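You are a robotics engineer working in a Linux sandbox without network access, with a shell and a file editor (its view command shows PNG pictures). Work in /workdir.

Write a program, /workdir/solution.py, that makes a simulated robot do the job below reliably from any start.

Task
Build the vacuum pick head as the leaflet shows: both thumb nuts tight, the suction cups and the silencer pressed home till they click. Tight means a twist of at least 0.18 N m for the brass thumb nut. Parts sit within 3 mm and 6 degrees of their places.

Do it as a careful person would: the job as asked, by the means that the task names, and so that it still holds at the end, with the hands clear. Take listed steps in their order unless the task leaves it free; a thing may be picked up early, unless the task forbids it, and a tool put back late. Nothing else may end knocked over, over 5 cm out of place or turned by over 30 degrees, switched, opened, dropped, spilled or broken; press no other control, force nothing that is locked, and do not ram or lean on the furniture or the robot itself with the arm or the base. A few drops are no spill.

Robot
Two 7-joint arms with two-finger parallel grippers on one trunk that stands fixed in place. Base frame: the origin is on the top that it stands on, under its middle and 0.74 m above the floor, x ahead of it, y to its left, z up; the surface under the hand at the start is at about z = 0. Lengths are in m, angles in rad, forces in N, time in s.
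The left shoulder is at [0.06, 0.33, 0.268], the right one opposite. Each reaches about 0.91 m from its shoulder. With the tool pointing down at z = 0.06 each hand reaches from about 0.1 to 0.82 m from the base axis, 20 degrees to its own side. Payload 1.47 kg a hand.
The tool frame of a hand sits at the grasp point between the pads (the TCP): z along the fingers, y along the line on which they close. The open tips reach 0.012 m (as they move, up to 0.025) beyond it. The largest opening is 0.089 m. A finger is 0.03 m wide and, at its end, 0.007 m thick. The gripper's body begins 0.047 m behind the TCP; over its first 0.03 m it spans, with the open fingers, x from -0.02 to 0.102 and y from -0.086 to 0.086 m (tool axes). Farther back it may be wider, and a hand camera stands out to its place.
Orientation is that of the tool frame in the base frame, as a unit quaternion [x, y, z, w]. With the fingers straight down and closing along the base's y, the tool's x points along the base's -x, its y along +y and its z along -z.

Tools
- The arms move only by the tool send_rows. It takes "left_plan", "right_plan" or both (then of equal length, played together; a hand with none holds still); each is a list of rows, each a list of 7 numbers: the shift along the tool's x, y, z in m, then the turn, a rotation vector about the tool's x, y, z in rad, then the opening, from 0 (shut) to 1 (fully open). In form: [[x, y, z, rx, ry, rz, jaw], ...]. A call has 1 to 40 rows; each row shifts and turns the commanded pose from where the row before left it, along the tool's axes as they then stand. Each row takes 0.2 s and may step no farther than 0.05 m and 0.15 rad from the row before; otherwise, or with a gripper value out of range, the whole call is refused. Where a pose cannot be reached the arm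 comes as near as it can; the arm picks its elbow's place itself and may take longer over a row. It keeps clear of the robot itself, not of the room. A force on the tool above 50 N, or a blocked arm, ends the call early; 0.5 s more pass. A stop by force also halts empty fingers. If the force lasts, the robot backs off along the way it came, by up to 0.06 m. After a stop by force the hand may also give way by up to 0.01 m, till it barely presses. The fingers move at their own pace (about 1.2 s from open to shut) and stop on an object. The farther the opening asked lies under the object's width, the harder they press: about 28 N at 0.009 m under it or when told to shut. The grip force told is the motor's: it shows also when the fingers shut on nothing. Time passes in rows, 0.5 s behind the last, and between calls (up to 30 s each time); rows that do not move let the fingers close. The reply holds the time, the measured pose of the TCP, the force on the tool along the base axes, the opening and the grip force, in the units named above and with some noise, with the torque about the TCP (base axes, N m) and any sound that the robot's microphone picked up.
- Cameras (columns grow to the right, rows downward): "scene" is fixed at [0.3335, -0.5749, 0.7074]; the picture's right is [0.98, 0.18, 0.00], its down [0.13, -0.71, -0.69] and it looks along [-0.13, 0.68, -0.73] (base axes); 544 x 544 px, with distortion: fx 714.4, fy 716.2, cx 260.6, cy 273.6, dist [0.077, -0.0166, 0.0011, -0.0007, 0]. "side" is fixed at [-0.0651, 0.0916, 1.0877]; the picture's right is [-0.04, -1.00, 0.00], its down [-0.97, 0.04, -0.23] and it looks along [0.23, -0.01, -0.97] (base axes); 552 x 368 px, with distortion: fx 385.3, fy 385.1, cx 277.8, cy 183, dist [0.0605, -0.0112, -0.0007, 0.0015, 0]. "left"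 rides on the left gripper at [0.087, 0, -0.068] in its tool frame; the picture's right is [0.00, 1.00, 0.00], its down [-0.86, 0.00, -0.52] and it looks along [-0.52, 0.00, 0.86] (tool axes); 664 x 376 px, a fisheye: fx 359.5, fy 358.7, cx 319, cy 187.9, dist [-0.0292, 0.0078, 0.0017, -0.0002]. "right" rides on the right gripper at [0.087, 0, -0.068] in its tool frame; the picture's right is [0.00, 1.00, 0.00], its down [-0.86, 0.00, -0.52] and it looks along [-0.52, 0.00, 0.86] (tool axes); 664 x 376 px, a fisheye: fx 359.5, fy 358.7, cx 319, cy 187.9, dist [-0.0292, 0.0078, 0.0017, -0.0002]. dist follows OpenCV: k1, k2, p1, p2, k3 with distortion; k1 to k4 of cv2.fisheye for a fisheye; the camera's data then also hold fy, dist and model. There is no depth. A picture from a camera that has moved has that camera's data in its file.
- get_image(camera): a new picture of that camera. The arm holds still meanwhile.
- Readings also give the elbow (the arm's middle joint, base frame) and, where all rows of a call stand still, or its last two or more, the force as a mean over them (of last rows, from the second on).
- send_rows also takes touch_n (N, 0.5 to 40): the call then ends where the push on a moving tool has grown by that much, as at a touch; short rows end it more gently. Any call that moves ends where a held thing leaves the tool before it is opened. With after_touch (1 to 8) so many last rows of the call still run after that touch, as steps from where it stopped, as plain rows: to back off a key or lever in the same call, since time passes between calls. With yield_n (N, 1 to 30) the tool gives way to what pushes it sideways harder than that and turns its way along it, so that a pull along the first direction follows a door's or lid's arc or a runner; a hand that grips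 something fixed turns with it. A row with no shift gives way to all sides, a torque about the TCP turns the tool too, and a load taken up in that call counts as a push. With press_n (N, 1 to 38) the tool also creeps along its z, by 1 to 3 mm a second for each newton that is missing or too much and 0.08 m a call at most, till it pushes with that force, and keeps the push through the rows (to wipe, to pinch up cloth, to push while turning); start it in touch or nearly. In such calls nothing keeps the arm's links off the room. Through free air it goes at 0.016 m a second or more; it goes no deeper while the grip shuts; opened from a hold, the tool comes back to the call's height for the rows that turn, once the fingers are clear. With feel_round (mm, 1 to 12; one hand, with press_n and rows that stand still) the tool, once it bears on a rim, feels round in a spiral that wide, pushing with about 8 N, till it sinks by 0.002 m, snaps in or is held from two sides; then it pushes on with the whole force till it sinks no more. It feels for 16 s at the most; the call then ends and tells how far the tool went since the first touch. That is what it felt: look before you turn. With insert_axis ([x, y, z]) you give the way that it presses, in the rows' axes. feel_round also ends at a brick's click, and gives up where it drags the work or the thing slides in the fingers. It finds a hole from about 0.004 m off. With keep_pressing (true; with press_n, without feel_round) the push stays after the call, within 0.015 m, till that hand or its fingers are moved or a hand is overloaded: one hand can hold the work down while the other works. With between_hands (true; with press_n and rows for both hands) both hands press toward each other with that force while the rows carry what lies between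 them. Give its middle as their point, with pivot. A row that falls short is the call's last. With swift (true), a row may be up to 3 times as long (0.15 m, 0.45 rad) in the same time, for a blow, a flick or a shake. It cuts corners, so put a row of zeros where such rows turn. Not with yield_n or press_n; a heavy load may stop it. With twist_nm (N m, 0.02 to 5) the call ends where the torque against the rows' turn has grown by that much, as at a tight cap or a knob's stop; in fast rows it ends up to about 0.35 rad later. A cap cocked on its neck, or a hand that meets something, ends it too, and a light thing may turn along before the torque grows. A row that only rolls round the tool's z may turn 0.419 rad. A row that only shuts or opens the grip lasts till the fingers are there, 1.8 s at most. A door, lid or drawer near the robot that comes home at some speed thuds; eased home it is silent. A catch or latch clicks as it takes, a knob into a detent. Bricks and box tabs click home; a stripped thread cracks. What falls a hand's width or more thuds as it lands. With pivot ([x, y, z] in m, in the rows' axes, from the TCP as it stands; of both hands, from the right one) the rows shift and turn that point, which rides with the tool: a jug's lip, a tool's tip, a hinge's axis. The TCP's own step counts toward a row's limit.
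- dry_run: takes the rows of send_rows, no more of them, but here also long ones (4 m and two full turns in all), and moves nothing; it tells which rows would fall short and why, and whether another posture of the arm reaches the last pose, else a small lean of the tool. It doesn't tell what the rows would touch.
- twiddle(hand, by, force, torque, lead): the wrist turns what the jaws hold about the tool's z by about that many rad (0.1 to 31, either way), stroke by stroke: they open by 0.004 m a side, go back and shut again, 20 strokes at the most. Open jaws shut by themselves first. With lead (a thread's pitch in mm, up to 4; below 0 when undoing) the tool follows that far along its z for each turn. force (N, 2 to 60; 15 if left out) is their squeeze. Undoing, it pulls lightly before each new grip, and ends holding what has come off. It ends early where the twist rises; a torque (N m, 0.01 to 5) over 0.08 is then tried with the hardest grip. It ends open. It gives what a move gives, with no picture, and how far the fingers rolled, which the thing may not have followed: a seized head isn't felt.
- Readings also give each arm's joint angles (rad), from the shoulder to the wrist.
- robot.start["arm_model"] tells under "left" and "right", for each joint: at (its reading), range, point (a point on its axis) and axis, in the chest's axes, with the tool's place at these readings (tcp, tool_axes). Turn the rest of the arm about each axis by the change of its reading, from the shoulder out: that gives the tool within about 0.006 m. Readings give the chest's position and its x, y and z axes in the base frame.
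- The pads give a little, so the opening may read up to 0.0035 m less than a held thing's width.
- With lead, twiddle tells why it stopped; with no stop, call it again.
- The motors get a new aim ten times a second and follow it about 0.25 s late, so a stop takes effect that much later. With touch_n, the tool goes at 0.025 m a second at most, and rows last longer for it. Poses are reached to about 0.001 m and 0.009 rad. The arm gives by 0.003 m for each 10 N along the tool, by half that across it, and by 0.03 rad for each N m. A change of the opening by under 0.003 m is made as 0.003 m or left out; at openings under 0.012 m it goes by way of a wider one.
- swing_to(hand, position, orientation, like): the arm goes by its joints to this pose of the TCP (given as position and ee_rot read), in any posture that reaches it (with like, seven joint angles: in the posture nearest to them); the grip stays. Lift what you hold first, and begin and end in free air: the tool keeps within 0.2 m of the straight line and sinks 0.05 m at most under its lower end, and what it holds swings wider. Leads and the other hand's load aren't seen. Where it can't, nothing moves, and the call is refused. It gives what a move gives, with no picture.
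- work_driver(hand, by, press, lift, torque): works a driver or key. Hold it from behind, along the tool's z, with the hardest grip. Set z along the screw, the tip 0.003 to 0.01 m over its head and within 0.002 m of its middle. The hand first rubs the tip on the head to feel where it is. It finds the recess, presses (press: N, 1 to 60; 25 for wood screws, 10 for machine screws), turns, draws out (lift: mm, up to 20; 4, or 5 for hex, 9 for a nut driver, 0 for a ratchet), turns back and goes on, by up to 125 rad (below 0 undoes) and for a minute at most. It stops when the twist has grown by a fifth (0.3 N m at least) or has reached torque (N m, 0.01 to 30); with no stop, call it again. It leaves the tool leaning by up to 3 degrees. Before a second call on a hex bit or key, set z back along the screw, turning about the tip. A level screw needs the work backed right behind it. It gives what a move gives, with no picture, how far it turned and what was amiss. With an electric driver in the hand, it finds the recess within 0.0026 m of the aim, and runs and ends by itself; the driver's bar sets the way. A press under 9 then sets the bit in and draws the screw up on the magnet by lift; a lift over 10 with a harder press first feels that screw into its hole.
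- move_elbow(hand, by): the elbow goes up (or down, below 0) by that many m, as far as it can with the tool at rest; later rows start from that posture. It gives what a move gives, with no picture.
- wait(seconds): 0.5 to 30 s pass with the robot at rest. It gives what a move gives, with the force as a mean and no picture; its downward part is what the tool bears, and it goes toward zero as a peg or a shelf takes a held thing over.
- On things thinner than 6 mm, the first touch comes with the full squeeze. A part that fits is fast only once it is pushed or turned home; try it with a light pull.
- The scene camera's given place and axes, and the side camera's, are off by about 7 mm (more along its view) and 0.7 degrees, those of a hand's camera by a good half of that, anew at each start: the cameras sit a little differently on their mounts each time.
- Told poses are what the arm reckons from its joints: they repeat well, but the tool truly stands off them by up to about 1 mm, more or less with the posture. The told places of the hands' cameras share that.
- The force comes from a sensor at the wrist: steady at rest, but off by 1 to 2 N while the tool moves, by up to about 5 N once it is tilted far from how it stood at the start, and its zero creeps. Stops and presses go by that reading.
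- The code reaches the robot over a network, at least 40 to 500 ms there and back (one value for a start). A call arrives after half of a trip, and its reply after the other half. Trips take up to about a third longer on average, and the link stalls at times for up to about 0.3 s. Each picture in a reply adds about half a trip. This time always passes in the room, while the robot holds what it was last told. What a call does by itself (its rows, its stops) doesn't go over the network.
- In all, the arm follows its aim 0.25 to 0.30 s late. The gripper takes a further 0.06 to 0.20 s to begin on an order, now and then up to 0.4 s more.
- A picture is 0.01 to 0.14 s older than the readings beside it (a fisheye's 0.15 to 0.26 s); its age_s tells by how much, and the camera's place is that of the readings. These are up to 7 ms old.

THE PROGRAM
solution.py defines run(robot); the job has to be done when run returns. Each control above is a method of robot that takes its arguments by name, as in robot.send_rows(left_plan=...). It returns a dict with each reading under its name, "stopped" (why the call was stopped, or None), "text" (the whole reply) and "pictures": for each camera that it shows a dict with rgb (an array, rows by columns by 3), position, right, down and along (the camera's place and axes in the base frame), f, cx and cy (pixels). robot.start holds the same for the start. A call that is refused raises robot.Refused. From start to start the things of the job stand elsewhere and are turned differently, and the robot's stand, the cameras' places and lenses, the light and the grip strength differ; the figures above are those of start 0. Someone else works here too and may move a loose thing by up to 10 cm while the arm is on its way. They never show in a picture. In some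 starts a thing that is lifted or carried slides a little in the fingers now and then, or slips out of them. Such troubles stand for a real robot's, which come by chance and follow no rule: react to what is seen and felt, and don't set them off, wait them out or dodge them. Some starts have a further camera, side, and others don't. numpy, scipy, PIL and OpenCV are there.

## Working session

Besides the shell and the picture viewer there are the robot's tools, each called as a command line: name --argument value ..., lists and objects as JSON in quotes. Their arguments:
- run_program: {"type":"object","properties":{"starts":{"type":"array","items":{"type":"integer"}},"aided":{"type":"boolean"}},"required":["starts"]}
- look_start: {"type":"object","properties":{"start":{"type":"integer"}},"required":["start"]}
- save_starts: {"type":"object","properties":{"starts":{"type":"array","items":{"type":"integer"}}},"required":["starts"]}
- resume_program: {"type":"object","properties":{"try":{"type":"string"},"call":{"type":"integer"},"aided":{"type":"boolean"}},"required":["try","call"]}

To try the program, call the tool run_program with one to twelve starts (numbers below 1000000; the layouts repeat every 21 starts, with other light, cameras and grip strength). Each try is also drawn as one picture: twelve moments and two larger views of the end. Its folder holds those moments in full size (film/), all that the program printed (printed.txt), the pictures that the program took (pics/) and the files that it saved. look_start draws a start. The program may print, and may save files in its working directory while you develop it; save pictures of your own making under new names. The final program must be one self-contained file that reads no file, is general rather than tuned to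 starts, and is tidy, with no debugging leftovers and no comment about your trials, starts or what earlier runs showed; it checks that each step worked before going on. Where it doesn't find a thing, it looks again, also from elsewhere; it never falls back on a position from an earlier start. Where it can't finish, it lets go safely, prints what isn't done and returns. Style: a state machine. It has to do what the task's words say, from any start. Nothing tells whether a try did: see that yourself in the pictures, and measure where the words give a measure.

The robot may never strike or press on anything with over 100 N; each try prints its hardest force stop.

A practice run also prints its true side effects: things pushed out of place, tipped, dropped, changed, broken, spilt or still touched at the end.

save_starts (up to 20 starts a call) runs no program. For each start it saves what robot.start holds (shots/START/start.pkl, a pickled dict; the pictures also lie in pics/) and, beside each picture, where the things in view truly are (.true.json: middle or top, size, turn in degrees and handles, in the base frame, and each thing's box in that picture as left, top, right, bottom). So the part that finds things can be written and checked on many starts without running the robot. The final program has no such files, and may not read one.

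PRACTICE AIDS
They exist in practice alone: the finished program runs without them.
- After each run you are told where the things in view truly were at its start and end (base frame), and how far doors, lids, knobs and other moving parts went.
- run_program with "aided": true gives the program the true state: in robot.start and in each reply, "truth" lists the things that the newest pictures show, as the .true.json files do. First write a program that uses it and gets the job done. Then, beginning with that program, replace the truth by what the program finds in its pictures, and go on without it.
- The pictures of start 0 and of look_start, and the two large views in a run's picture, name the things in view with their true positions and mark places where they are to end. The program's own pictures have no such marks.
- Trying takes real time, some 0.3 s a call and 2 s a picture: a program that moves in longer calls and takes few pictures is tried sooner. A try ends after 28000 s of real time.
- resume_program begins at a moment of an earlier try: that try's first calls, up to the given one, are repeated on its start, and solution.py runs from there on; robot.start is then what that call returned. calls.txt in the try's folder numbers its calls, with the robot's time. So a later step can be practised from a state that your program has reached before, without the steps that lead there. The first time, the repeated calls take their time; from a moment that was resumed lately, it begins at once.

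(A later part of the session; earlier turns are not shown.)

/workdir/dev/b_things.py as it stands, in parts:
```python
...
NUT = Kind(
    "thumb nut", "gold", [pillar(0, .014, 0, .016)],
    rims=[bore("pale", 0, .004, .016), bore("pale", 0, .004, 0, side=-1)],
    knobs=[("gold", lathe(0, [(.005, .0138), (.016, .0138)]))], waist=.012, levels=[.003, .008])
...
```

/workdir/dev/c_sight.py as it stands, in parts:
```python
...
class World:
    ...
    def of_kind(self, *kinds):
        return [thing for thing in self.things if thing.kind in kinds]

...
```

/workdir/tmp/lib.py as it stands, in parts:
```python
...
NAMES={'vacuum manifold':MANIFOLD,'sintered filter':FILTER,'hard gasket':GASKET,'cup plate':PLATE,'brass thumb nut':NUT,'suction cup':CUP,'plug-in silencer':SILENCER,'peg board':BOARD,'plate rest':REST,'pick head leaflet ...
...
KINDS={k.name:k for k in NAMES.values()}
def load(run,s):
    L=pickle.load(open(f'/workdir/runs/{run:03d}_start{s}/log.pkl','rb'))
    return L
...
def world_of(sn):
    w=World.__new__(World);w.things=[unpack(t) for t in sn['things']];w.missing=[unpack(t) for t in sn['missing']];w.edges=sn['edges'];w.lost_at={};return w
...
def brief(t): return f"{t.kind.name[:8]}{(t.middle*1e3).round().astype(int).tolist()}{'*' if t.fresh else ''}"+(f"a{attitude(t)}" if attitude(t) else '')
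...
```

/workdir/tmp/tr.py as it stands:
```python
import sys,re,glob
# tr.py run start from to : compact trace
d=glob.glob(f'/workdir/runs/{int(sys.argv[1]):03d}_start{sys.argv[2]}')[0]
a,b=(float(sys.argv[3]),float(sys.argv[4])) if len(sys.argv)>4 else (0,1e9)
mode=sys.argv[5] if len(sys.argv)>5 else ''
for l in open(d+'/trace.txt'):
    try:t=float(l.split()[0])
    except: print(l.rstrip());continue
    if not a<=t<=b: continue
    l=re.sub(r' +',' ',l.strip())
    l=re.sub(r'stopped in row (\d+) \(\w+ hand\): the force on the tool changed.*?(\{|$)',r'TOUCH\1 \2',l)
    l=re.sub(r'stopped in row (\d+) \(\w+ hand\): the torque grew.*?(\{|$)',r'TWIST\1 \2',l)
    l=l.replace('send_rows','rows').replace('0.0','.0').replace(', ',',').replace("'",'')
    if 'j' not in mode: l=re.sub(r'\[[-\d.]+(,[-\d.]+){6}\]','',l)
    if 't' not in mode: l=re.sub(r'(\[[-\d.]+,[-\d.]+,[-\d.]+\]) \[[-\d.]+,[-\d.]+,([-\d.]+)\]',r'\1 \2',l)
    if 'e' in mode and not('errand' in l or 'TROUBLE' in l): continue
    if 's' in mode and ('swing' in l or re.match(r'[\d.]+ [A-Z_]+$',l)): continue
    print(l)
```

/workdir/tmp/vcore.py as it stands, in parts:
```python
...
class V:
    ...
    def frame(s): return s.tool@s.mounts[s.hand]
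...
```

```bash
cd /workdir && sed -n 281,545p dev/d_plan.py; cat dev/e_arms.py
```

```text
        space, slide = self.space(hand, self.world.without(thing)), escape(thing)
        costs = self.work_toll(space, tools, thing.kind, opening, slide=slide)
        live = np.isfinite(costs)
        if live.any() and min(apart(column, thing) for column in COLUMNS) < 0.05:
            laden = self.toll(space, [withdrawn(shifted(tools[live], slide))], thing.kind.width,
                              place_beads(holds[0], thing.beads()))
            costs[live] = np.maximum(costs[live], laden)
        return [Errand(hand, thing, opening, tools[n], holds[n], cost=costs[n])
                for n in np.argsort(costs)[:2 if spins is HALF_TURNS else 1] if np.isfinite(costs[n])]

    def deliver(self, errand, targets, costs, seat=None):
        """An errand completed by the cheapest of some targets; its cost is inf if its hold allows none."""
        if not len(targets):
            return replace(errand, cost=np.inf)
        space = self.space(errand.hand, self.world.without(errand.thing))
        costs = costs + self.work_toll(space, targets @ inverse(errand.hold), errand.thing.kind, errand.opening, seat)
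        return replace(errand, target=targets[np.argmin(costs)], seat=seat, cost=errand.cost + costs.min())

    def errand(self, thing, offer, seat=None):
        """The cheapest errand that brings a thing to a target that is on offer for its hand, or None."""
        best, limit, offer = None, np.inf, functools.cache(offer)
        for cost, opening, over in grasps(thing):
            if seat and abs(over[0, 3]) > 0.045:
                continue
            for hand in sorted(HANDS, key=lambda hand: hand != self.arm.hand):
                least = cost + (0.5 if hand == self.arm.hand else 3.0)
                for pick in self.picks(thing, hand, opening, over) if least < limit else []:
                    if cost + pick.cost + np.min(offer(hand)[1], initial=np.inf) < limit:
                        errand = self.deliver(replace(pick, cost=cost + pick.cost), *offer(hand), seat)
                        if errand.cost < limit:
                            best, limit = errand, errand.cost
        return best

    def ease(self, hand, points):
        """How freely an upright hand works at some points of the table, from 0 (not at all) to 1."""
        space = self.space(hand, self.world.of_kind(EASEL))
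        radius = np.linalg.norm(points[..., :2] - base_of(hand), axis=-1)
        room = np.minimum(*(space.room(points * [1, 1, 0] + z * UP, 0.13) for z in (0.12, 0.22)))
        return np.clip(np.min([(radius - .21) / .06, (.71 - radius) / .1, (room - .05) / .08], axis=0), 0, 1)

    def clearance(self, kind, frames, things):
        """The free room round a kind in each of some frames on the table."""
        half = kind.half_length - kind.width / 2
        points = carry(frames, np.vstack([beads((-half, 0, z), (half, 0, z), 0, 0.035)[:, :3] for z in (0.008, 0.04)]))
        room = np.minimum(self.space(HANDS[0], things).room(points, 0.08), self.world.inland(points) - 0.02)
        return room.min(axis=-1) - kind.width / 2

    def free_targets(self, thing, hand, bed, shunned=None):
        """Frames with costs where a hand may leave a part, handy for its seat on a manifold in the frame bed."""
        kind, others, spins = thing.kind, self.world.without(thing), spins_of(thing.kind)
        place = carry(bed, (next((seat.x for seat in SEATS if seat.kind is kind), 0), 0, 0))
        wanted = {taker: self.ease(taker, place) + 0.001 for taker in HANDS}
        worth = self.ease(hand, SPOTS) * np.max([self.ease(taker, SPOTS) * wanted[taker] for taker in HANDS], axis=0)
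        yaws = YAWS[:1 if kind.round else 12]
        frames, worth = frames_at(SPOTS[worth > 0], yaws), np.repeat(worth[worth > 0], len(yaws))
        room = self.clearance(kind, frames, others + [Thing(MANIFOLD, bed)] * (kind is not MANIFOLD))
        if shunned:
            room *= self.clearance(kind, frames, [shunned]) > NEAR + 0.005
        costs = (np.where(room > 0.006, 40 * np.maximum(0.04 - room, 0), np.inf) - np.log(worth)
                 + 2 * np.linalg.norm(frames[:, :3, 3] - thing.middle, axis=1))
        costs += sum(2 * (np.linalg.norm(frames[:, :2, 3] - spot[:2], axis=1) < 0.04) for spot in self.tried)
        chosen = spread(frames, costs, 7, 0.07)
        frames, costs = (frames[chosen, None] @ spins).reshape(-1, 4, 4), np.repeat(costs[chosen], len(spins))

        def onward(over):
            return np.array([self.work_toll(self.space(taker, others), frames @ over, kind, kind.width + PLAY)
                             for taker in HANDS])

        taking = onward(upright_grasp(kind)) - np.log([[wanted[taker]] for taker in HANDS])
        upright = costs + np.repeat(taking.reshape(2, -1, len(spins)).min(axis=(0, 2)), len(spins))
        if aslant(thing):
            return frames @ inverse(stance(thing)) @ thing.frame, upright
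        if not attitude(thing):
            return frames, upright
        lying = costs + 4 + onward(HALF_TURNS[1] @ tipping_grasp(kind)).min(axis=0)
        tips = (0, NUT_TIP if kind is NUT and attitude(thing) == 2 else 1, 2)
        return (np.vstack([frames @ resting(kind, quarters) for quarters in tips[:attitude(thing) + 1]]),
                np.concatenate([upright, lying, costs + 14][:attitude(thing) + 1]))

    def put_aside(self, thing, bed, shunned=None):
        """An errand that takes a part to a free spot, or else makes room round it; None if there is none."""
        for part in self.riders(thing) or [thing] + self.neighbours(thing):
            shun = shunned if part is thing else thing
            errand = not self.riders(part) and self.errand(part, lambda hand: self.free_targets(part, hand, bed, shun))
            if errand:
                return errand
        return None

    def shift_any(self, things, bed, shunned=None):
        """An errand that puts one of some things aside or, as a last resort, drags it; None if there is none."""
        lifts = (self.put_aside(thing, bed, shunned) for thing in things)
        drags = (self.dragging(part) for thing in things for part in self.riders(thing) + [thing])
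        return next(filter(None, itertools.chain(lifts, drags)), None)

    def dragging(self, thing):
        """An errand that drags a part toward free room under the shut fingers, or None."""
        others, ways = self.world.without(thing), circle(0, 0.05, 0, 16)
        level = np.tile(flat(*thing.middle[:2], yaw_of(thing.frame)), (len(ways), 1, 1))
        rooms = sum(self.clearance(thing.kind, shifted(level, share * ways), others) for share in (0.2, 0.5, 1))
        spheres = place_beads(thing.frame, thing.beads())
        near = spheres[np.linalg.norm(spheres[:, :2] - thing.middle[:2], axis=1) < 0.03]
        top = np.r_[thing.middle[:2], np.max(near[:, 2] + near[:, 3])]
        tools = np.vstack([tool_at(top, YAWS + yaw_of(thing.frame), lean) @ lifted(-tip(0)) for lean in LEANS[:5]])
        tools, errands = above(tools, 0.0, top[2]), []
        for n, hand in itertools.product(np.argsort(-rooms)[:3], HANDS):
            stages = [tools, shifted(tools, ways[n]), withdrawn(tools, RISE, 0), withdrawn(tools)]
            costs = self.toll(self.space(hand, others), stages, 0.0) + 2 * lean_of(tools) - 40 * rooms[n]
            errands.append(Errand(hand, thing, 0.03, tools[np.argmin(costs)], None, shifted(thing.frame, ways[n]),
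                                  cost=costs.min()))
        return min((errand for errand in errands if errand.cost < np.inf), key=lambda errand: errand.cost, default=None)

    def neighbours(self, thing):
        """The parts so near to a thing that they may be in the way of the fingers, the nearest first."""
        near = [other for other in self.world.loose(thing) if apart(thing, other) < NEAR]
        return sorted(near, key=lambda other: apart(thing, other))

    def riders(self, thing):
        """The parts that lie on a thing, or in its way out."""
        drawn = replace(thing, frame=shifted(thing.frame, escape(thing)))
        return [other for other in self.world.loose(thing)
                if (other.middle[2] > thing.middle[2] + 0.004 and apart(thing, other) < 0.002)
                or apart(drawn, other) < min(apart(thing, other), 0) - 0.002]

    def beds(self, manifold, seats):
        """Frames in which the manifold could be worked on, the best first; its present one may be among them."""
        loose = self.world.loose(manifold)
        fixed = self.world.without(manifold, *loose)
        frames = frames_at(SPOTS[np.max([self.ease(hand, SPOTS) for hand in HANDS], axis=0) > 0], YAWS)
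        room = self.clearance(MANIFOLD, frames, fixed)
        frames, room = np.vstack([manifold.frame[None], frames[room > 0.008]]), np.r_[1, room[room > 0.008]]
        eases = {x: np.array([self.ease(hand, carry(frames, (x, 0, 0))) for hand in HANDS])
                 for x in {0.0} | {seat.x for seat in seats}}

        def handling(thing, x):
            radii = np.linalg.norm(thing.middle[:2] - [base_of(hand) for hand in HANDS], axis=1)
            handed_over = 4.0 * (abs(radii - 0.46) > 0.28)[:, None]
            return np.min(np.where(eases[x] > 0, 1.5 * (1 - eases[x]), np.inf) + handed_over, axis=0)

        costs = 4 + handling(manifold, 0.0) + 2 * np.linalg.norm(frames[:, :3, 3] - manifold.middle, axis=1)
        costs += 60 * np.maximum(0.035 - room, 0)
        for thing in loose:
            spheres = place_beads(thing.frame, thing.beads())[::3 if thing.kind is GASKET else 1]
            local = np.abs((spheres[:, :3] - frames[:, None, :3, 3]) @ frames[:, :3, :2]) - [.137, .024]
            room = np.min(np.linalg.norm(np.maximum(local, 0), axis=-1) - spheres[:, 3], axis=1)
            costs += np.where(room < 0.012, 4.5, 50 * np.maximum(0.035 - room, 0))
        costs[0] = 0
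        for seat in seats:
            parts = self.world.of_kind(seat.kind) or [manifold]
            costs += handling(parts[SEATS.index(seat) % len(parts)], seat.x)
        return (frames[n] for n in spread(frames, costs, 16, 0.05) if self.workable(frames[n], seats, fixed))

    def workable(self, frame, seats, things):
        """Whether some hand can put a part on each of these seats of a manifold in this frame."""
        for seat in seats:
            built = Thing(MANIFOLD, frame, fitted={done: done.place for done in SEATS[:SEATS.index(seat)]})
            tools, opening = frame @ seat.place @ spins_of(seat.kind) @ upright_grasp(seat.kind), seat.kind.width + PLAY
            if all(np.isinf(self.work_toll(self.space(hand, things + [built]), tools, seat.kind, opening, seat).min())
                   for hand in HANDS):
                return False
        return True

    def next_errand(self, manifold, seats):
        """What to do next toward filling some seats; None if nothing can be done."""
        if self.bed is None or np.abs(self.bed - manifold.frame).max() > 0.03:
            return self.bedding(manifold, seats)
        errand = self.toward(seats[0], manifold)
        self.bed = self.bed if errand else None
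        return errand

    def bedding(self, manifold, seats):
        """The next errand toward a good place for the manifold or, if it lies in one, toward the first seat."""
        beds = []
        for frame in self.beds(manifold, seats):
            if np.array_equal(frame, manifold.frame):
                self.bed = frame
                return self.toward(seats[0], manifold)
            beds.append(frame)
            in_way = [thing for thing in self.world.loose(manifold) if apart(Thing(MANIFOLD, frame), thing) < 0.012]
            in_way += self.riders(manifold)
            errand = (self.put_aside(in_way[0], frame) if in_way
                      else self.errand(manifold, lambda hand: (frame[None], 0.0)))
            if errand:
                return errand
        return self.shift_any([manifold], beds[0]) if beds else None

    def toward(self, seat, manifold):
        """The next errand toward filling a seat, or toward finishing the part that is on it."""
        def to_seat(part):
            return self.errand(part, lambda hand: (manifold.frame @ seat.place @ spins_of(seat.kind), 0.0), seat)

        parts = sorted(self.world.of_kind(seat.kind), key=lambda part: distance(part.frame, self.arm.tool))
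        errands = []
        if seat in manifold.fitted:
            place, parts = manifold.fitted.pop(seat), []
            errands = [to_seat(Thing(seat.kind, manifold.frame @ place, fresh=manifold.fresh))]
            manifold.fitted[seat] = place
        in_way = self.riders(manifold)
        for part in [] if in_way else parts:
            if not (attitude(part) or aslant(part) or self.riders(part)):
                errands.append(to_seat(part))
                if errands[-1] and errands[-1].hand == self.arm.hand and errands[-1].cost < 4:
                    break
        if any(errands):
            return min(filter(None, errands), key=lambda errand: errand.cost)
        if not in_way and not self.workable(manifold.frame, [seat], self.world.without(manifold)):
            in_way, parts = self.neighbours(manifold), []
        return self.shift_any(in_way or parts, manifold.frame, manifold)

    def renewed(self, errand, manifold):
        """An errand whose part is in the hand, with its target checked or chosen anew."""
        errand, seat, options = replace(errand, cost=0.0), errand.seat, []
        if seat and manifold and not self.riders(manifold):
            options = [self.deliver(errand, manifold.frame @ seat.place @ spins_of(seat.kind), 0.0, seat)]
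        elif not seat and errand.target is not None:
            spot = stance(Thing(errand.thing.kind, errand.target))
            if self.clearance(errand.thing.kind, spot, self.world.things) > 0.003:
                options = [self.deliver(errand, errand.target[None], 0.0)]
        if not options or np.isinf(options[0].cost):
            bed = manifold.frame if manifold else errand.thing.frame
            options = [self.deliver(errand, *self.free_targets(errand.thing, errand.hand, bed))]
        if np.isinf(options[0].cost):
            raise Trouble(f"there is no place to leave the {errand.thing.kind.name}")
        return options[0]

    def lookout(self, errand):
        """The pose from which to look at a target: to one side of it if the part would hide it."""
        hover = withdrawn(errand.place)
        if errand.thing.kind.round:
            return hover
        tools = hover @ pose([(0, 0.076, 0), (0, -0.076, 0), (0, 0, 0)])
        load = place_beads(errand.hold, errand.thing.beads())
        space = self.space(errand.hand, self.world.things)
        return tools[np.argmin(self.toll(space, [tools], errand.thing.kind.width, load) + [0, 0, 10])]

    def vantage(self, point, distance):
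        """A hand and a tool pose from which its camera has a clear view of a point; None if there is none."""
        tools = np.vstack([tool_at(point, YAWS, lean) @ lifted(-distance) for lean in rad([0, 20, -20, 40])])
        eyes, costs = carry(tools, MOUNT[:3, 3]), []
        for hand in HANDS:
            space = self.space(hand, self.world.things)
            hidden = space.room(np.linspace(eyes, 0.8 * point + 0.2 * eyes, 8), 0.02).min(axis=0) < 0.005
            costs.append(self.toll(space, [tools], WIDEST) + np.where(hidden, np.inf, 2 * lean_of(tools)))
        hand, best = np.unravel_index(np.argmin(costs), np.shape(costs))
        return (HANDS[hand], tools[best]) if np.isfinite(costs[hand][best]) else None

    def leads(self, kind):
        """Points at which a missing kind may be found, each with the distance to look from."""
        world = self.world
        centre = world.lost_at.get(kind, self.arm.tool[:3, 3])
        points = SPOTS[(world.inland(SPOTS) > 0.01) & (self.space(self.arm.hand, world.of_kind(EASEL)).room(SPOTS, 0.02) > 0.01)]
        points = points[np.argsort(np.linalg.norm(points - centre, axis=1))][::3] + 0.01 * UP
        suspects = [thing for thing in world.loose() if kind.round and thing.kind.round and thing.seen_from > 0.3]
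        suspects.sort(key=lambda thing: (thing.kind.colour != kind.colour, -thing.seen_from))
        return ([(centre, 0.2)] * (kind in world.lost_at) + [(thing.middle, 0.11) for thing in suspects]
                + [(point, far) for far in (0.26, 0.15) for point in points])

    def stroke(self, arm, opening):
        """The wrist's angles between which the hand can roll where it stands."""
        angles = np.arange(-2.8, 2.81, 0.1)
        joints = np.c_[np.tile(arm.joints[:6], (len(angles), 1)), SIDE[arm.hand] * angles]
        blocked = angles[self.space(arm.hand, self.world.things).gap(joints, opening) < 0.001]
        return (min(arm.wrist, max(blocked[blocked < arm.wrist], default=-2.9) + 0.1),
                max(arm.wrist, min(blocked[blocked > arm.wrist], default=2.9) - 0.1))


# ------------------------------------------------------------ driving an arm

GIVE = np.array([0.00012, 0.00012, 0.00035])  # a little less than the arm yields to each newton


class Arm:
    """One arm: the pose and opening it was last told, and its newest readings."""

    def __init__(self, robot, hand):
        self.robot, self.hand, self.clicked = robot, hand, False
        self.note(robot.start)
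        self.aim, self.width, self.free_force = self.tool, self.opening, self.force
        self.mount, self.tint = MOUNT, None

    def note(self, reply):
        def read(name):
            return np.array(reply[f"{self.hand}_{name}"], float)
        self.tool = pose(read("position"), Rotation.from_quat(read("ee_rot")).as_rotvec())
        self.joints, self.opening = read("joint angles"), float(read("opening"))
        self.wrist = SIDE[self.hand] * self.joints[6]  # grows as the tool turns about its z
        self.force, self.torque = read("force"), read("wrist_torque")
        self.clicked |= "snap" in str(reply.get("heard"))

    def call(self, control, **arguments):
        """Use a control and take its readings; tells whether it was stopped."""
        reply = getattr(self.robot, control)(**arguments)
        self.note(reply)
        if reply["stopped"]:
            self.aim = self.tool
        return bool(reply["stopped"])

    def plan(self, rows):
        jaw = min(self.width / WIDEST, 1.0)
        return {f"{self.hand}_plan": [[*map(float, row), jaw] for row in rows]}

    def send(self, rows, **options):
        return self.call("send_rows", **self.plan(rows), **options)

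    def rows(self, way, step):
        """Rows that lead in straight lines through some poses."""
        rows = []
        for start, end in zip([self.aim, *way], way):
            change = inverse(start) @ end
            shift, turn = change[:3, 3], turn_of(change)
            count = int(max(1, np.ceil(np.linalg.norm(shift) / step), np.ceil(np.linalg.norm(turn) / 0.14)))
            rows += [np.r_[carry(pose(turn=-turn * n / count), shift), turn] / count for n in range(count)]
        return rows

    def reaches(self, way):
        reply = self.robot.dry_run(**self.plan(self.rows(way, 0.03)))
        return "every row is in reach" in reply["text"]

    def go(self, *way, step):
        """Move through some poses; tells whether it was stopped."""
        rows, self.aim = self.rows(way, step), way[-1]
        return self.send(rows)

    def move(self, *way):
        """Move through free air."""
        if self.go(*way, step=0.03) or distance(self.tool, self.aim) > 0.008:
            self.aim = self.tool
            raise Trouble("a move was cut short")
        self.free_force = self.force

    def feel(self, goal, force, step=0.004):
        """Move toward a pose till the push grows by a force; tells whether it did."""
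        rows, self.aim = self.rows([goal], step), goal
        return self.send(rows, touch_n=force)

    def swing(self, joints, tool=None, halvings=4):
        """Go by the joints to a posture; if that is refused, in two halves, and the last bit by rows."""
        tool = arm_at(self.hand, joints)[0] if tool is None else tool
        try:
            if self.call("swing_to", hand=self.hand, position=tool[:3, 3].tolist(), like=joints.tolist(),
                         orientation=Rotation.from_matrix(tool[:3, :3]).as_quat().tolist()):
                raise Trouble("a swing was stopped")
            self.aim = tool
        except self.robot.Refused:
            if np.abs(joints - self.joints).max() > 0.3 and halvings:
                self.swing((self.joints + joints) / 2, halvings=halvings - 1)
                self.swing(joints, tool, halvings - 1)
            elif np.abs(joints - self.joints).max() < 0.4 and self.reaches([tool]):
                self.move(tool)
            else:
                raise Trouble("a swing was refused") from None

    def travel(self, space, tool, load=NO_LOAD):
        *stops, end = space.route(self.joints, tool, self.opening, load)
        for joints in stops:
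            self.swing(joints)
        self.swing(end, tool)

    def bear(self, push, leash=0.03):
        """Push straight down with a force, or pull, and give way to all side forces.

        It ends at a click, or where the tool has gone as far as the leash; tells whether the force was reached.
        """
        start, clicked = self.tool, self.clicked
        for _ in range(14):
            excess = self.force - self.free_force - push * UP
            if np.all(np.abs(excess) < np.array([3, 3, 1]) * (1 + 0.03 * push)):
                return True
            if self.clicked != clicked or distance(self.tool, start) > leash:
                break
            step = GIVE * excess
            if self.go(shifted(self.aim, step * min(0.004 / np.linalg.norm(step), 1)), step=0.0021):
                break
        return False

    def lower(self, height, push):
        """Go straight down to a height, pushing with no more than a force; tells whether something bears."""
        for _ in range(12):
            way, load = self.tool[2, 3] - height, self.force[2] - self.free_force[2]
            if way < 0.0005 or load > push - 1:
                break
            if way > 0.003 and load < 1.5:
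                self.feel(shifted(self.aim, -way * UP), 3, 0.002)
            else:
                self.go(shifted(self.aim, -min(way, GIVE[2] * (push - load)) * UP), step=0.0021)
        return self.force[2] - self.free_force[2] > 2.5

    def rub(self, way):
        """Slide to and fro by a shift."""
        self.go(shifted(self.aim, way), shifted(self.aim, -way), self.aim, step=0.001)

    def feel_round(self, push):
        """Feel round for the way in, pushing straight down, and ease off again."""
        self.send([np.zeros(6)] * 5, press_n=push, feel_round=4, insert_axis=(-self.aim[2, :3]).tolist())
        self.bear(0)
        self.aim = self.tool

    def roll(self, angle, step, lead=0.0, **options):
        """Turn about the fingers' axis, following a thread's lead; tells whether it was stopped."""
        count = int(abs(angle) / step) + 1
        row = np.array([0, 0, lead / (2 * np.pi), 0, 0, 1]) * angle / count
        self.aim = self.aim @ pose(row[:3] * count, row[3:] * count)
        return self.send([row] * count, **options)

    def grips(self, kind):
        return self.width == 0 and abs(self.opening - kind.width) < 0.004

    def grip(self, width):
        if abs(width - self.width) > 0.001:
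            self.width = width
            self.send([np.zeros(6)])

    def picture(self):
        self.call("wait", seconds=0.5)
        return self.robot.get_image(camera=self.hand)["pictures"][self.hand]
```

```bash
cd /workdir && ls runs | tail -5; cat tmp/sh.py; cat tmp/t35.py; cat tmp/t36.py; cat tmp/lib.py; cat dev/z_log.py
```

```text
016_start3
016_start6
016_start7
016_start9
017_start19
# sh.py run start i j k ... : overlays (after)
from lib import *
ims=[]
for a in sys.argv[1:]:
    run,s,idx=a.split(':');L=load(int(run),s);ims+=[shown(L,int(i)) for i in idx.split(',')]
sheet(ims,2)
# replay World.look on each logged picture from its 'before' state; report fresh things that disagree with truth, and near things that are not fresh
from lib import *
def check(w,v,l):
    o=[]
    for t in w.things:
        if not t.fresh: continue
        c=[x for x in l['truth'] if NAMES.get(x['name']) is t.kind]
        mid=carry(t.frame,(0,0,{MANIFOLD:.024,PLATE:.01,BOARD:.0105,REST:.007,EASEL:.133}.get(t.kind,t.kind.top/2)))
        far=np.linalg.norm(mid-v.eye);x=min(c,key=lambda x:np.linalg.norm(mid-x['centre']),default=None)
        if x is None or np.linalg.norm(mid-x['centre'])>.03:
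            if t.kind.round or x is not None: o.append('FALSE '+brief(t))
            continue
        e=mid-x['centre'];dt=np.degrees(np.arccos(np.clip(t.frame[2,2],-1,1)))-x['tilt']
        if np.linalg.norm(e)>max(.0025,.014*far) and t.kind is not EASEL or abs(dt)>8 and far<.3: o.append(f"{t.kind.name[:8]}@{far:.2f} e{(e*1e3).round().astype(int).tolist()} t{dt:.0f}/{x['tilt']}")
    return o
for a in sys.argv[2:]:
    s,*r=a.split(':');L=load(int(sys.argv[1]),s);n=0;t0=time.time()
    for i,l in enumerate(L):
        sn=l['before']
        if not sn or (r and str(i) not in r[0].split(',')): continue
        v=view_at(L,i);w=world_of(sn);held=[]
        if sn['held']:
            held=[unpack(sn['held'])];held[0].frame=v.tool@((l.get('after') or sn)['hold'])
        w.look(v,held);o=check(w,v,l);n+=1
        for t in w.things:
            far=np.linalg.norm(t.middle-v.eye)
            if not t.fresh and far<.24 and t.kind in PARTS and v.shows(carry(t.frame,[(0,0,t.kind.top)]),Solids.of(held)).all(): o.append('stale '+brief(t))
        if o or r: print(s,i,*o,*([brief(t) for t in w.things if t.fresh] if r else []))
        l['pic'].pop('rgb')
    print(s,n,'pictures',f'{(time.time()-t0)/n:.2f}s')
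# t36.py run:start:i:x,y ... zoom on a point: raw+overlay after replay | classes
from lib import *
ims=[];cache={}
for a in sys.argv[1:]:
    run,s,i,p=a.split(':');L=cache.setdefault((run,s),None) or load(int(run),s);cache[run,s]=L;i=int(i);sn=L[i]['before'];v=view_at(L,i);w=world_of(sn);held=[]
    if sn['held']: held=[unpack(sn['held'])];held[0].frame=v.tool@sn['hold']
    P=np.r_[[float(x)/1e3 for x in p.split(',')],.01][:3];w.look(v,held);c=v.project(P).round().astype(int);r=max(int(.028*360/np.linalg.norm(P-v.eye)),20)
    K=4;im=draw(v,[m for t in w.things if t.kind.round for m in t.placed()],K=K);cl=cv2.resize(classes(v),None,fx=K,fy=K,interpolation=0)
    cut=lambda im:cv2.resize(cv2.getRectSubPix(im,(2*r*K,2*r*K),tuple((c*K).astype(float))),(220,220),interpolation=cv2.INTER_AREA)
    o=np.vstack([cut(im),cut(cl)]);cv2.putText(o,f'{s}:{i}',(3,14),0,.5,(255,255,255),1);ims.append(o)
    print(s,i,f'{np.linalg.norm(P-v.eye):.2f}',[brief(t) for t in w.things if np.linalg.norm(t.middle-P)<.035])
sheet(ims,6)
import pickle,sys,time,glob,os
sys.path.insert(0,'/workdir/tmp');from mont import mont
exec(''.join(open(f).read() for f in sorted(glob.glob('/workdir/dev/[a-f]_*.py'))))
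def tool_read(d,h): return pose(d[h+'_position'],Rotation.from_quat(d[h+'_ee_rot']).as_rotvec())
def rbeads(d,h):
    o=OTHER[h];T,b=arm_at(o,d[o+'_joint angles']);own=arm_at(h,d[h+'_joint angles'])[1][BEAD_LINK<3]
    return np.vstack([POST_BEADS,base_beads('left'),base_beads('right'),b,own,place_beads(T,BODY_BEADS)])
def view_of(l,mounts=None,cols=None):
    h=l['cam'];d=l['read'];v=View(l['pic'],tool_read(d,h),d[h+'_opening'],rbeads(d,h),MOUNT if mounts is None else mounts[h],cols[h] if cols else table_colour([l['pic']]));v.hand=h;v.raw=l['pic']['rgb'];return v
def survey_log(s): return pickle.load(open(glob.glob(f'/workdir/runs/0[01][09]_start{s}/log.pkl')[0],'rb'))
def colours_of(L): return {h:table_colour([l['pic'] for l in L if l['cam']==h]) for h in HANDS if any(l['cam']==h for l in L)}
PAL={'table':(0,90,0),'blue':(255,80,0),'gold':(0,220,255),'red':(0,0,255),'pale':(255,255,255),'dark':(120,0,120)}
def classes(v):
    im=np.full(v.raw.shape,60,np.uint8)
    for c in PAL: im[v.masks[c]>0]=PAL[c]
    im[np.isfinite(v.cover)]//=2
    return im
def draw(v,members,im=None,K=1,col=(255,0,255)):
    if im is None: im=cv2.resize(v.raw[...,::-1],None,fx=K,fy=K,interpolation=cv2.INTER_CUBIC)
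    for kind,F in members:
        p,n,c=v.outline(kind,F);ok=v.shows(p,Solids([]))
        for u in v.project(p[ok]) if ok.any() else []: cv2.circle(im,tuple(np.round((u+.5)*K-.5).astype(int)),K//2,col,-1)
    return im
NAMES={'vacuum manifold':MANIFOLD,'sintered filter':FILTER,'hard gasket':GASKET,'cup plate':PLATE,'brass thumb nut':NUT,'suction cup':CUP,'plug-in silencer':SILENCER,'peg board':BOARD,'plate rest':REST,'pick head leaflet':EASEL}
def truth_of(L):
    T={}
    for l in L:
        for t in l['truth'] or []:
            if t['name'] in NAMES: T[(t['name'],tuple(np.round(t['centre'][:2],2)))]=t
    return list(T.values())
def compare(things,T,tol=.004):
    out=[];left=list(things);errs=[]
    for t in T:
        k=NAMES[t['name']];c=np.array(t['centre'])
        mid=lambda x:carry(x.frame,(0,0,t['size'][2]/2 if not k.round else k.top/2))
        cand=[x for x in left if x.kind is k and np.linalg.norm(mid(x)-c)<.03]
        if not cand: out.append(f"MISS {k.name}{c.tolist()}");continue
        x=min(cand,key=lambda x:np.linalg.norm(mid(x)-c));left.remove(x);e=mid(x)-c;errs.append((k,e))
        per=360 if k in(MANIFOLD,EASEL) else 180
        dy=0 if k.round else (np.degrees(yaw_of(x.frame))-t['yaw']+per/2)%per-per/2
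        dt=np.degrees(np.arccos(np.clip(x.frame[2,2],-1,1)))-t['tilt']
        if np.linalg.norm(e)>tol or abs(dy)>2 or abs(dt)>5: out.append(f"{k.name} e{(e*1e3).round().astype(int).tolist()} y{dy:.0f} t{dt:.0f}/{t['tilt']}")
    out+=[f"EXTRA {x.kind.name}{x.middle.round(3).tolist()}" for x in left]
    return out,errs
KINDS={k.name:k for k in NAMES.values()}
def load(run,s):
    L=pickle.load(open(f'/workdir/runs/{run:03d}_start{s}/log.pkl','rb'))
    return L
def dec(l):
    if 'rgb' not in l['pic']: l['pic']['rgb']=cv2.imdecode(l['pic']['png'],1)
    return l
def unpack(t): return Thing(KINDS[t['kind']],t['frame'].copy(),t['seen_from'],t['fresh'],{SEATS[i]:lifted(z,SEATS[i].x) if np.ndim(z)==0 else z for i,z in t['fitted'].items()})
def world_of(sn):
    w=World.__new__(World);w.things=[unpack(t) for t in sn['things']];w.missing=[unpack(t) for t in sn['missing']];w.edges=sn['edges'];w.lost_at={};return w
def first_snap(L): return next(l['before'] for l in L if l['before'])
def view_at(L,i):
    sn=L[i]['before'] or first_snap(L);return view_of(dec(L[i]),sn['mounts'],sn['tints'])
def shown(L,i,which='after',K=1,crop=None):
    v=view_at(L,i);sn=L[i].get(which) or L[i]['before'] or first_snap(L);w=world_of(sn)
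    im=draw(v,[m for t in w.things if not t.fresh for m in t.placed()],K=K,col=(255,0,255))
    im=draw(v,[m for t in w.things if t.fresh for m in t.placed()],im,K=K,col=(255,255,0))
    if sn['held']: im=draw(v,unpack(sn['held']).placed(),im,K=K,col=(0,255,255))
    if crop: im=im[crop[1]*K:crop[3]*K,crop[0]*K:crop[2]*K]
    im=np.ascontiguousarray(im);cv2.putText(im,str(i),(3,14),0,.5,(255,255,255),1);return im
def sheet(ims,cols=2,out='/workdir/tmp/m.png'):
    h=max(i.shape[0] for i in ims);w=max(i.shape[1] for i in ims);rows=-(-len(ims)//cols)
    o=np.zeros((rows*h,cols*w,3),np.uint8)
    for n,i in enumerate(ims): o[n//cols*h:n//cols*h+i.shape[0],n%cols*w:n%cols*w+i.shape[1]]=i
    cv2.imwrite(out,o)
def brief(t): return f"{t.kind.name[:8]}{(t.middle*1e3).round().astype(int).tolist()}{'*' if t.fresh else ''}"+(f"a{attitude(t)}" if attitude(t) else '')
class FA: pass
def planner_at(L,i,which='after'):
    l=L[i];w=world_of(l[which]);a=FA();a.hand=l['cam'];a.joints=np.array(l['read'][a.hand+'_joint angles']);a.tool=tool_read(l['read'],a.hand)
    p=Planner(w,a);return p,w,a
def parts_gap(space,q,opening,load=NO_LOAD):
    tools,links=arm_at(space.hand,q);out={}
    o=OTHER[space.hand];ob=arm_beads(o,posture(o,parked(o))[0])
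    mine={'fing':place_beads(tools,finger_beads(opening)),'body':place_beads(tools,BODY_BEADS),**{f'L{n}':links[:,BEAD_LINK==n] for n in range(2,7)}}
    if len(load): mine['load']=place_beads(tools,load)
    theirs={'post':POST_BEADS[None],'other':ob[None],**{f'own{n}':links[:,BEAD_LINK==n] for n in range(0,4)}}
    for a,A in mine.items():
        for b,B in theirs.items():
            if a[0]=='L' and b[:3]=='own' and int(a[1])-int(b[3])<3: continue
            d=np.linalg.norm(A[:,:,None,:3]-B[:,None,:,:3],axis=-1)-A[:,:,None,3]-B[:,None,:,3]
            d=d.min(axis=(1,2));out[a+'/'+b]=(round(1e3*d.min()),int(d.argmin()))
    return dict(sorted(out.items(),key=lambda x:x[1])[:4])


# ---- development logging (not part of the final program)
import pickle, time, traceback, base64
RESUME=''
def run(robot):
    log=[]; last={}; tr=open('trace.txt','w',buffering=1); cpu=[time.process_time()]
    def say(*a): print(f"{last.get('clock',0):7.1f}",*a,file=tr)
    def f3(v): return '['+' '.join(f'{x:.4f}' for x in v)+']'
    class R:
        Refused=robot.Refused; start=robot.start
        def __getattr__(s,n):
            def f(**k):
                r=getattr(robot,n)(**k)
                if 'left_position' in r: last.update({a:v for a,v in r.items() if a not in('pictures','truth','text')})
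                h=k.get('hand') or k.get('camera') or ('left' if 'left_plan' in k else 'right')
                if n=='get_image':
                    p=dict(r['pictures'][h]); p['png']=cv2.imencode('.png',p.pop('rgb'))[1]
                    log.append(dict(cam=h,pic=p,read=dict(last),truth=r.get('truth'),before=snap())); say('  picture',len(log)-1)
                elif n=='dry_run':
                    if 'every row is in reach' not in r['text']: say('  dry_run',r['text'][:300].replace('\n',' '))
                elif n!='wait':
                    o={a:b for a,b in k.items() if a in('touch_n','press_n','feel_round','twist_nm')}
                    ex={a:b for a,b in r.items() if not a.startswith(('left','right','chest','stopped')) and a not in('text','truth','pictures','clock','head pan, tilt')}
                    say('  ',n,h[0],len(k.get(h+'_plan',[])),o or '',f3(r[h+'_position']),r[h+'_force'],r[h+'_wrist_torque'],r[h+'_opening'],np.round(r[h+'_joint angles'],1).tolist(),(r['stopped'] or '')[:110],ex or '')
                    if n=='swing_to' and np.abs(np.array(r[h+'_joint angles'])-k['like']).max()>.2: say('  POSTURE OFF',np.round(k['like'],1))
                return r
            return f
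    job=Job(R())
    def pack(t): return dict(kind=t.kind.name,frame=t.frame.copy(),seen_from=t.seen_from,fresh=t.fresh,fitted={SEATS.index(s):z.copy() for s,z in t.fitted.items()})
    def snap():
        w=job.world; e=job.errand
        if not w: return None
        return dict(things=[pack(t) for t in w.things],missing=[pack(t) for t in w.missing],edges=w.edges,held=pack(e.thing) if job.holding else None,hold=e.hold.copy() if job.holding else None,todo=len(job.todo),mounts={h:a.mount for h,a in job.arms.items()},tints={h:a.tint for h,a in job.arms.items()})
    look=job.look
    def look2():
        look(); log[-1]['after']=snap()
    job.look=look2
    for st in State:
        if st is State.END: continue
        def wrap_state(fn,name):
            def g():
                say(name); t=time.process_time()
                if name=='RELEASE' and job.errand.seat: say('  off',job.errand.seat.name,np.round(1e3*(inverse(job.errand.place)@job.arm.tool)[:3,3],1).tolist())
                try: nxt=fn()
                except Exception as x:
                    say('TROUBLE',name,x); print(f"[{last.get('clock',0):.0f} p{len(log)-1}]",end=' ')
                    if not isinstance(x,(Trouble,robot.Refused)):
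                        traceback.print_exc(file=tr); fr=traceback.extract_tb(x.__traceback__)[-1]; print('BUG',fr.name,fr.lineno,end=' '); job.troubles+=5
                    raise
                finally: cpu.append(time.process_time()-t)
                e=job.errand
                if name=='CHOOSE' and nxt in(State.APPROACH,State.GRASP,State.DRAG): say('  errand',e.hand,e.thing.kind.name,'att',attitude(e.thing),'->',e.seat.name if e.seat else 'aside' if e.hold is not None else 'DRAG',f'cost {e.cost:.1f} open {e.opening:.3f} lean {np.degrees(np.arcsin(e.pick[2,0])):.0f}',f3(e.pick[:3,3]),f3(e.target[:3,3]),f'cpu {cpu[-1]:.1f}')
                return nxt
            return g
        setattr(job,st.name.lower(),wrap_state(getattr(job,st.name.lower()),st.name))
    if RESUME:
        sn=pickle.loads(base64.b64decode(RESUME));K={k.name:k for k in (*FLAT_KINDS,*PARTS)}
        def unpack(t): return Thing(K[t['kind']],t['frame'].copy(),t['seen_from'],t['fresh'],{SEATS[i]:lifted(z,SEATS[i].x) if np.ndim(z)==0 else z for i,z in t['fitted'].items()})
        def survey():
            w=job.world=World.__new__(World);w.things=[unpack(t) for t in sn['things']];w.missing=[unpack(t) for t in sn['missing']];w.edges=sn['edges'];w.lost_at={}
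            job.todo=SEATS[len(SEATS)-sn['todo']:len(SEATS)-sn['todo']+sn['n']];job.arm=job.arms[sn['hand']];job.planner=Planner(w,job.arm)
            for h,a in job.arms.items(): a.mount,a.tint=sn['mounts'][h],sn['tints'][h]
            job.arm.send([np.zeros(6)]);job.arm.swing(job.arm.joints,job.arm.tool);job.look();exec(sn['code'],globals(),dict(job=job,say=say));return State.CHOOSE
        job.survey=survey
    try: job.run()
    except Exception: traceback.print_exc(limit=-4,file=tr); print(traceback.format_exc(limit=-3))
    print(f"clock {last.get('clock')} pictures {len(log)} cpu {sum(cpu[1:]):.0f}")
    pickle.dump(log,open('log.pkl','wb'))
```

```bash
cd /workdir && python tmp/tr.py 17 19 0 2000 e | cut -c1-220 | head -120
```

```text
430.9 errand left thumb nut att 2 -> aside cost 6.4 open .044 lean -15 [0.3016 .0351 .0299] [0.3039 .0467 .0177] cpu 6.4
460.1 errand left thumb nut att 1 -> aside cost 1.9 open .044 lean 60 [0.2932 .0241 .0259] [0.3000 .0000 .0000] cpu 2.7
504.7 errand left thumb nut att 1 -> aside cost 1.3 open .044 lean 60 [0.2930 .0249 .0259] [0.3200 .0800 .0000] cpu 1.7
540.2 errand left thumb nut att 1 -> aside cost 1.4 open .044 lean 60 [0.2934 .0244 .0259] [0.3200 .0800 .0000] cpu 1.9
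638.7 errand right thumb nut att 0 -> thumb nut 2 tight cost 1.5 open .044 lean 0 [0.3029 .0452 .0319] [0.2963 0.2225 .0362] cpu 0.5
649.7 errand left thumb nut att 1 -> aside cost 3.4 open .044 lean 60 [0.2927 .0253 .0259] [0.3200 .0800 .0000] cpu 2.3
675.1 errand left thumb nut att 1 -> aside cost 1.7 open .044 lean 60 [0.3092 .0594 .0259] [0.3000 .0000 .0000] cpu 2.8
688.2 errand left thumb nut att 1 -> aside cost 1.3 open .044 lean 60 [0.3094 .0582 .0259] [0.3000 .0000 .0000] cpu 1.8
714.6 errand left thumb nut att 2 -> aside cost 6.3 open .044 lean -15 [0.2965 -.0029 .0299] [0.2867 -.0361 .0177] cpu 5.5
744.6 errand left thumb nut att 1 -> aside cost 2.0 open .044 lean 60 [0.2644 -.0481 .0259] [0.2800 -.0800 .0000] cpu 3.2
764.4 errand left thumb nut att 1 -> aside cost 2.1 open .044 lean 60 [0.2623 -.0438 .0259] [0.2800 -.0800 .0000] cpu 3.4
779.4 errand left thumb nut att 1 -> aside cost 5.2 open .044 lean 0 [0.2824 -.0356 .0249] [0.3221 .0877 .0140] cpu 7.4
827.7 errand left thumb nut att 0 -> thumb nut 2 tight cost 1.3 open .044 lean 0 [0.2833 -.0359 .0319] [0.2947 0.2232 .0359] cpu 0.4
834.2 errand left thumb nut att 1 -> aside cost 5.7 open .044 lean 0 [0.2824 -.0360 .0249] [0.2779 -.0877 .0140] cpu 5.7
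849.8 errand left thumb nut att 1 -> aside cost 1.4 open .044 lean 60 [0.2965 -.0267 .0259] [0.2800 -.0800 .0000] cpu 2.1
861.4 errand left thumb nut att 1 -> aside cost 1.2 open .044 lean 60 [0.2968 -.0277 .0259] [0.2800 -.0800 .0000] cpu 1.9
886.7 errand left thumb nut att 2 -> aside cost 6.4 open .044 lean -15 [0.2823 -.0844 .0299] [0.2875 -0.1180 .0177] cpu 5.4
895.4 errand left thumb nut att 2 -> aside cost 6.3 open .044 lean -15 [0.2827 -.0843 .0299] [0.2875 -0.1180 .0177] cpu 5.4
923.3 errand left thumb nut att 1 -> aside cost 1.9 open .044 lean 60 [0.2628 -0.1248 .0259] [0.3200 -0.1000 .0000] cpu 2.8
941.5 errand left thumb nut att 1 -> aside cost 1.7 open .044 lean 60 [0.3000 -0.1184 .0259] [0.2400 -0.1000 .0000] cpu 3.0
```

```bash
cd /workdir/tmp && export OMP_NUM_THREADS=1 && cat > t52.py <<'E'
# nut truth vs belief per picture
from lib import *
L=load(int(sys.argv[1]),sys.argv[2]);K=KINDS[sys.argv[3]] if len(sys.argv)>3 else NUT
name=[n for n,k in NAMES.items() if k is K][0]
for i,l in enumerate(L):
    sn=l.get('after') or l['before']
    if not sn: continue
    w=world_of(sn);tr=[(np.round(np.array(t['centre'])*1e3).astype(int).tolist(),t['tilt'],t['yaw']) for t in l['truth'] or [] if t['name']==name and t['centre'][2]<.035]
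    print(i,l['read']['clock'],l['cam'][0],[brief(t)+f" ax{t.frame[:2,2].round(1).tolist()} {t.seen_from:.2f}" for t in w.of_kind(K)],'held' if sn['held'] else '',tr)
E
python t52.py 17 19
```

```text
0 430.9 l ['thumb nu[300, 40, 8]*a2 ax[0.0, -0.0] 0.20']  []
1 450.6 l [] held []
2 460.1 l ['thumb nu[303, 44, 14]*a1 ax[-0.4, -0.9] 0.20']  [([302, 44, 14], 90, -26.0)]
3 472.9 l []  [([302, 44, 14], 90, -26.0)]
4 481.7 l []  [([302, 44, 14], 90, -26.0)]
5 485.4 l []  [([302, 44, 14], 90, -26.0)]
6 490.4 l []  [([302, 44, 14], 90, -26.0)]
7 493.6 l []  [([302, 44, 14], 90, -26.0)]
8 497.1 l []  [([302, 44, 14], 90, -26.0)]
9 501.2 l []  [([302, 44, 14], 90, -26.0)]
10 504.7 l ['thumb nu[303, 44, 14]*a1 ax[-0.5, -0.9] 0.36']  [([302, 44, 14], 90, -26.0)]
11 512.5 l []  [([302, 44, 14], 90, -26.0)]
12 518.2 l []  [([302, 44, 14], 90, -26.0)]
13 521.3 l []  [([302, 44, 14], 90, -26.0)]
14 524.6 l []  [([302, 44, 14], 90, -26.0)]
15 528.3 l []  [([302, 44, 14], 90, -26.0)]
16 531.9 l []  [([302, 44, 14], 90, -26.0)]
17 536.3 l []  [([302, 44, 14], 90, -26.0)]
18 540.2 l ['thumb nu[303, 44, 14]*a1 ax[-0.4, -0.9] 0.36']  [([302, 44, 14], 90, -26.0)]
19 549.5 l []  [([302, 44, 14], 90, -26.0)]
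20 554.9 l []  [([302, 44, 14], 90, -26.0)]
21 558.0 l []  [([302, 44, 14], 90, -26.0)]
22 561.5 l []  [([302, 44, 14], 90, -26.0)]
23 564.8 l []  [([302, 44, 14], 90, -26.0)]
24 568.6 l []  [([302, 44, 14], 90, -26.0)]
25 572.1 l []  [([302, 44, 14], 90, -26.0)]
26 576.5 l []  [([302, 44, 14], 90, -26.0)]
27 580.5 l []  [([302, 44, 14], 90, -26.0)]
28 585.8 l []  [([302, 44, 14], 90, -26.0)]
29 589.8 l []  [([302, 44, 14], 90, -26.0)]
30 592.9 l []  [([302, 44, 14], 90, -26.0)]
31 601.9 l []  [([302, 44, 14], 90, -26.0)]
32 607.5 l []  [([302, 44, 14], 90, -26.0)]
33 612.1 l []  [([302, 44, 14], 90, -26.0)]
34 616.8 l []  [([302, 44, 14], 90, -26.0)]
35 624.1 l []  [([302, 44, 14], 90, -26.0)]
36 638.7 r ['thumb nu[303, 45, 8]* ax[0.0, 0.0] 0.58']  [([302, 44, 14], 90, -26.0)]
37 644.8 r []  [([302, 44, 14], 90, -26.0)]
38 649.7 r ['thumb nu[303, 45, 14]*a1 ax[-0.5, -0.9] 0.27']  [([302, 44, 14], 90, -26.0)]
39 668.8 l []  [([302, 44, 14], 90, -26.0)]
40 675.1 l ['thumb nu[300, 40, 14]*a1 ax[0.4, 0.9] 0.27']  [([302, 44, 14], 90, -26.0)]
41 688.2 l ['thumb nu[300, 39, 14]*a1 ax[0.4, 0.9] 0.20']  [([302, 44, 14], 90, -26.0)]
42 704.4 l [] held []
43 714.6 l ['thumb nu[299, 1, 8]*a2 ax[-0.0, -0.0] 0.19']  [([299, 1, 8], 180, -73.0)]
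44 734.5 l [] held []
45 744.6 l ['thumb nu[283, -37, 14]*a1 ax[-0.8, -0.5] 0.20']  [([283, -36, 14], 90, -59.0)]
46 758.7 l []  [([283, -36, 14], 90, -59.0)]
47 764.4 l ['thumb nu[282, -35, 14]*a1 ax[-0.9, -0.4] 0.31']  [([283, -36, 14], 90, -59.0)]
48 773.6 l []  [([283, -36, 14], 90, -59.0)]
49 779.4 l ['thumb nu[282, -36, 14]*a1 ax[-0.9, -0.4] 0.31']  [([283, -36, 14], 90, -59.0)]
50 792.2 l []  [([283, -36, 14], 90, -59.0)]
51 797.1 l []  [([283, -36, 14], 90, -59.0)]
52 801.0 l []  [([283, -36, 14], 90, -59.0)]
53 804.3 l []  [([283, -36, 14], 90, -59.0)]
54 807.8 l []  [([283, -36, 14], 90, -59.0)]
55 811.3 l []  [([283, -36, 14], 90, -59.0)]
56 815.3 l []  [([283, -36, 14], 90, -59.0)]
57 818.6 l []  [([283, -36, 14], 90, -59.0)]
58 823.1 l []  [([283, -36, 14], 90, -59.0)]
59 827.7 l ['thumb nu[283, -36, 8]* ax[0.0, 0.0] 0.41']  [([283, -36, 14], 90, -59.0)]
60 834.2 l ['thumb nu[282, -36, 14]*a1 ax[-0.8, -0.6] 0.20']  [([283, -36, 14], 90, -59.0)]
61 844.7 l []  [([283, -36, 14], 90, -59.0)]
62 849.8 l ['thumb nu[279, -39, 14]*a1 ax[0.8, 0.6] 0.27']  [([283, -36, 14], 90, -59.0)]
63 861.4 l ['thumb nu[278, -39, 14]*a1 ax[0.8, 0.5] 0.20']  [([283, -36, 14], 90, -59.0)]
64 877.5 l [] held []
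65 886.7 l ['thumb nu[280, -80, 8]*a2 ax[-0.0, -0.0] 0.19']  [([280, -80, 8], 180, -45.0)]
66 895.4 l ['thumb nu[281, -80, 8]*a2 ax[0.0, -0.0] 0.19']  [([280, -80, 8], 180, -45.0)]
67 914.2 l [] held []
68 923.3 l ['thumb nu[284, -119, 14]*a1 ax[-1.0, -0.3] 0.20']  [([284, -118, 14], 90, -74.0)]
69 935.7 l []  [([284, -118, 14], 90, -74.0)]
70 941.5 l ['thumb nu[278, -119, 14]*a1 ax[1.0, 0.0] 0.30']  [([284, -118, 14], 90, -74.0)]
71 953.5 l []  [([284, -118, 14], 90, -74.0)]
72 959.5 l []  [([284, -118, 14], 90, -74.0)]
73 962.6 l []  [([284, -118, 14], 90, -74.0)]
74 965.6 l []  [([284, -118, 14], 90, -74.0)]
75 968.6 l []  [([284, -118, 14], 90, -74.0)]
76 972.0 l []  [([284, -118, 14], 90, -74.0)]
77 975.6 l []  [([284, -118, 14], 90, -74.0)]
```

```bash
cd /workdir/tmp && export OMP_NUM_THREADS=1 && python sh.py 17:19:3,4,5,6,7,8,9,10
```

```text
(no output)
```

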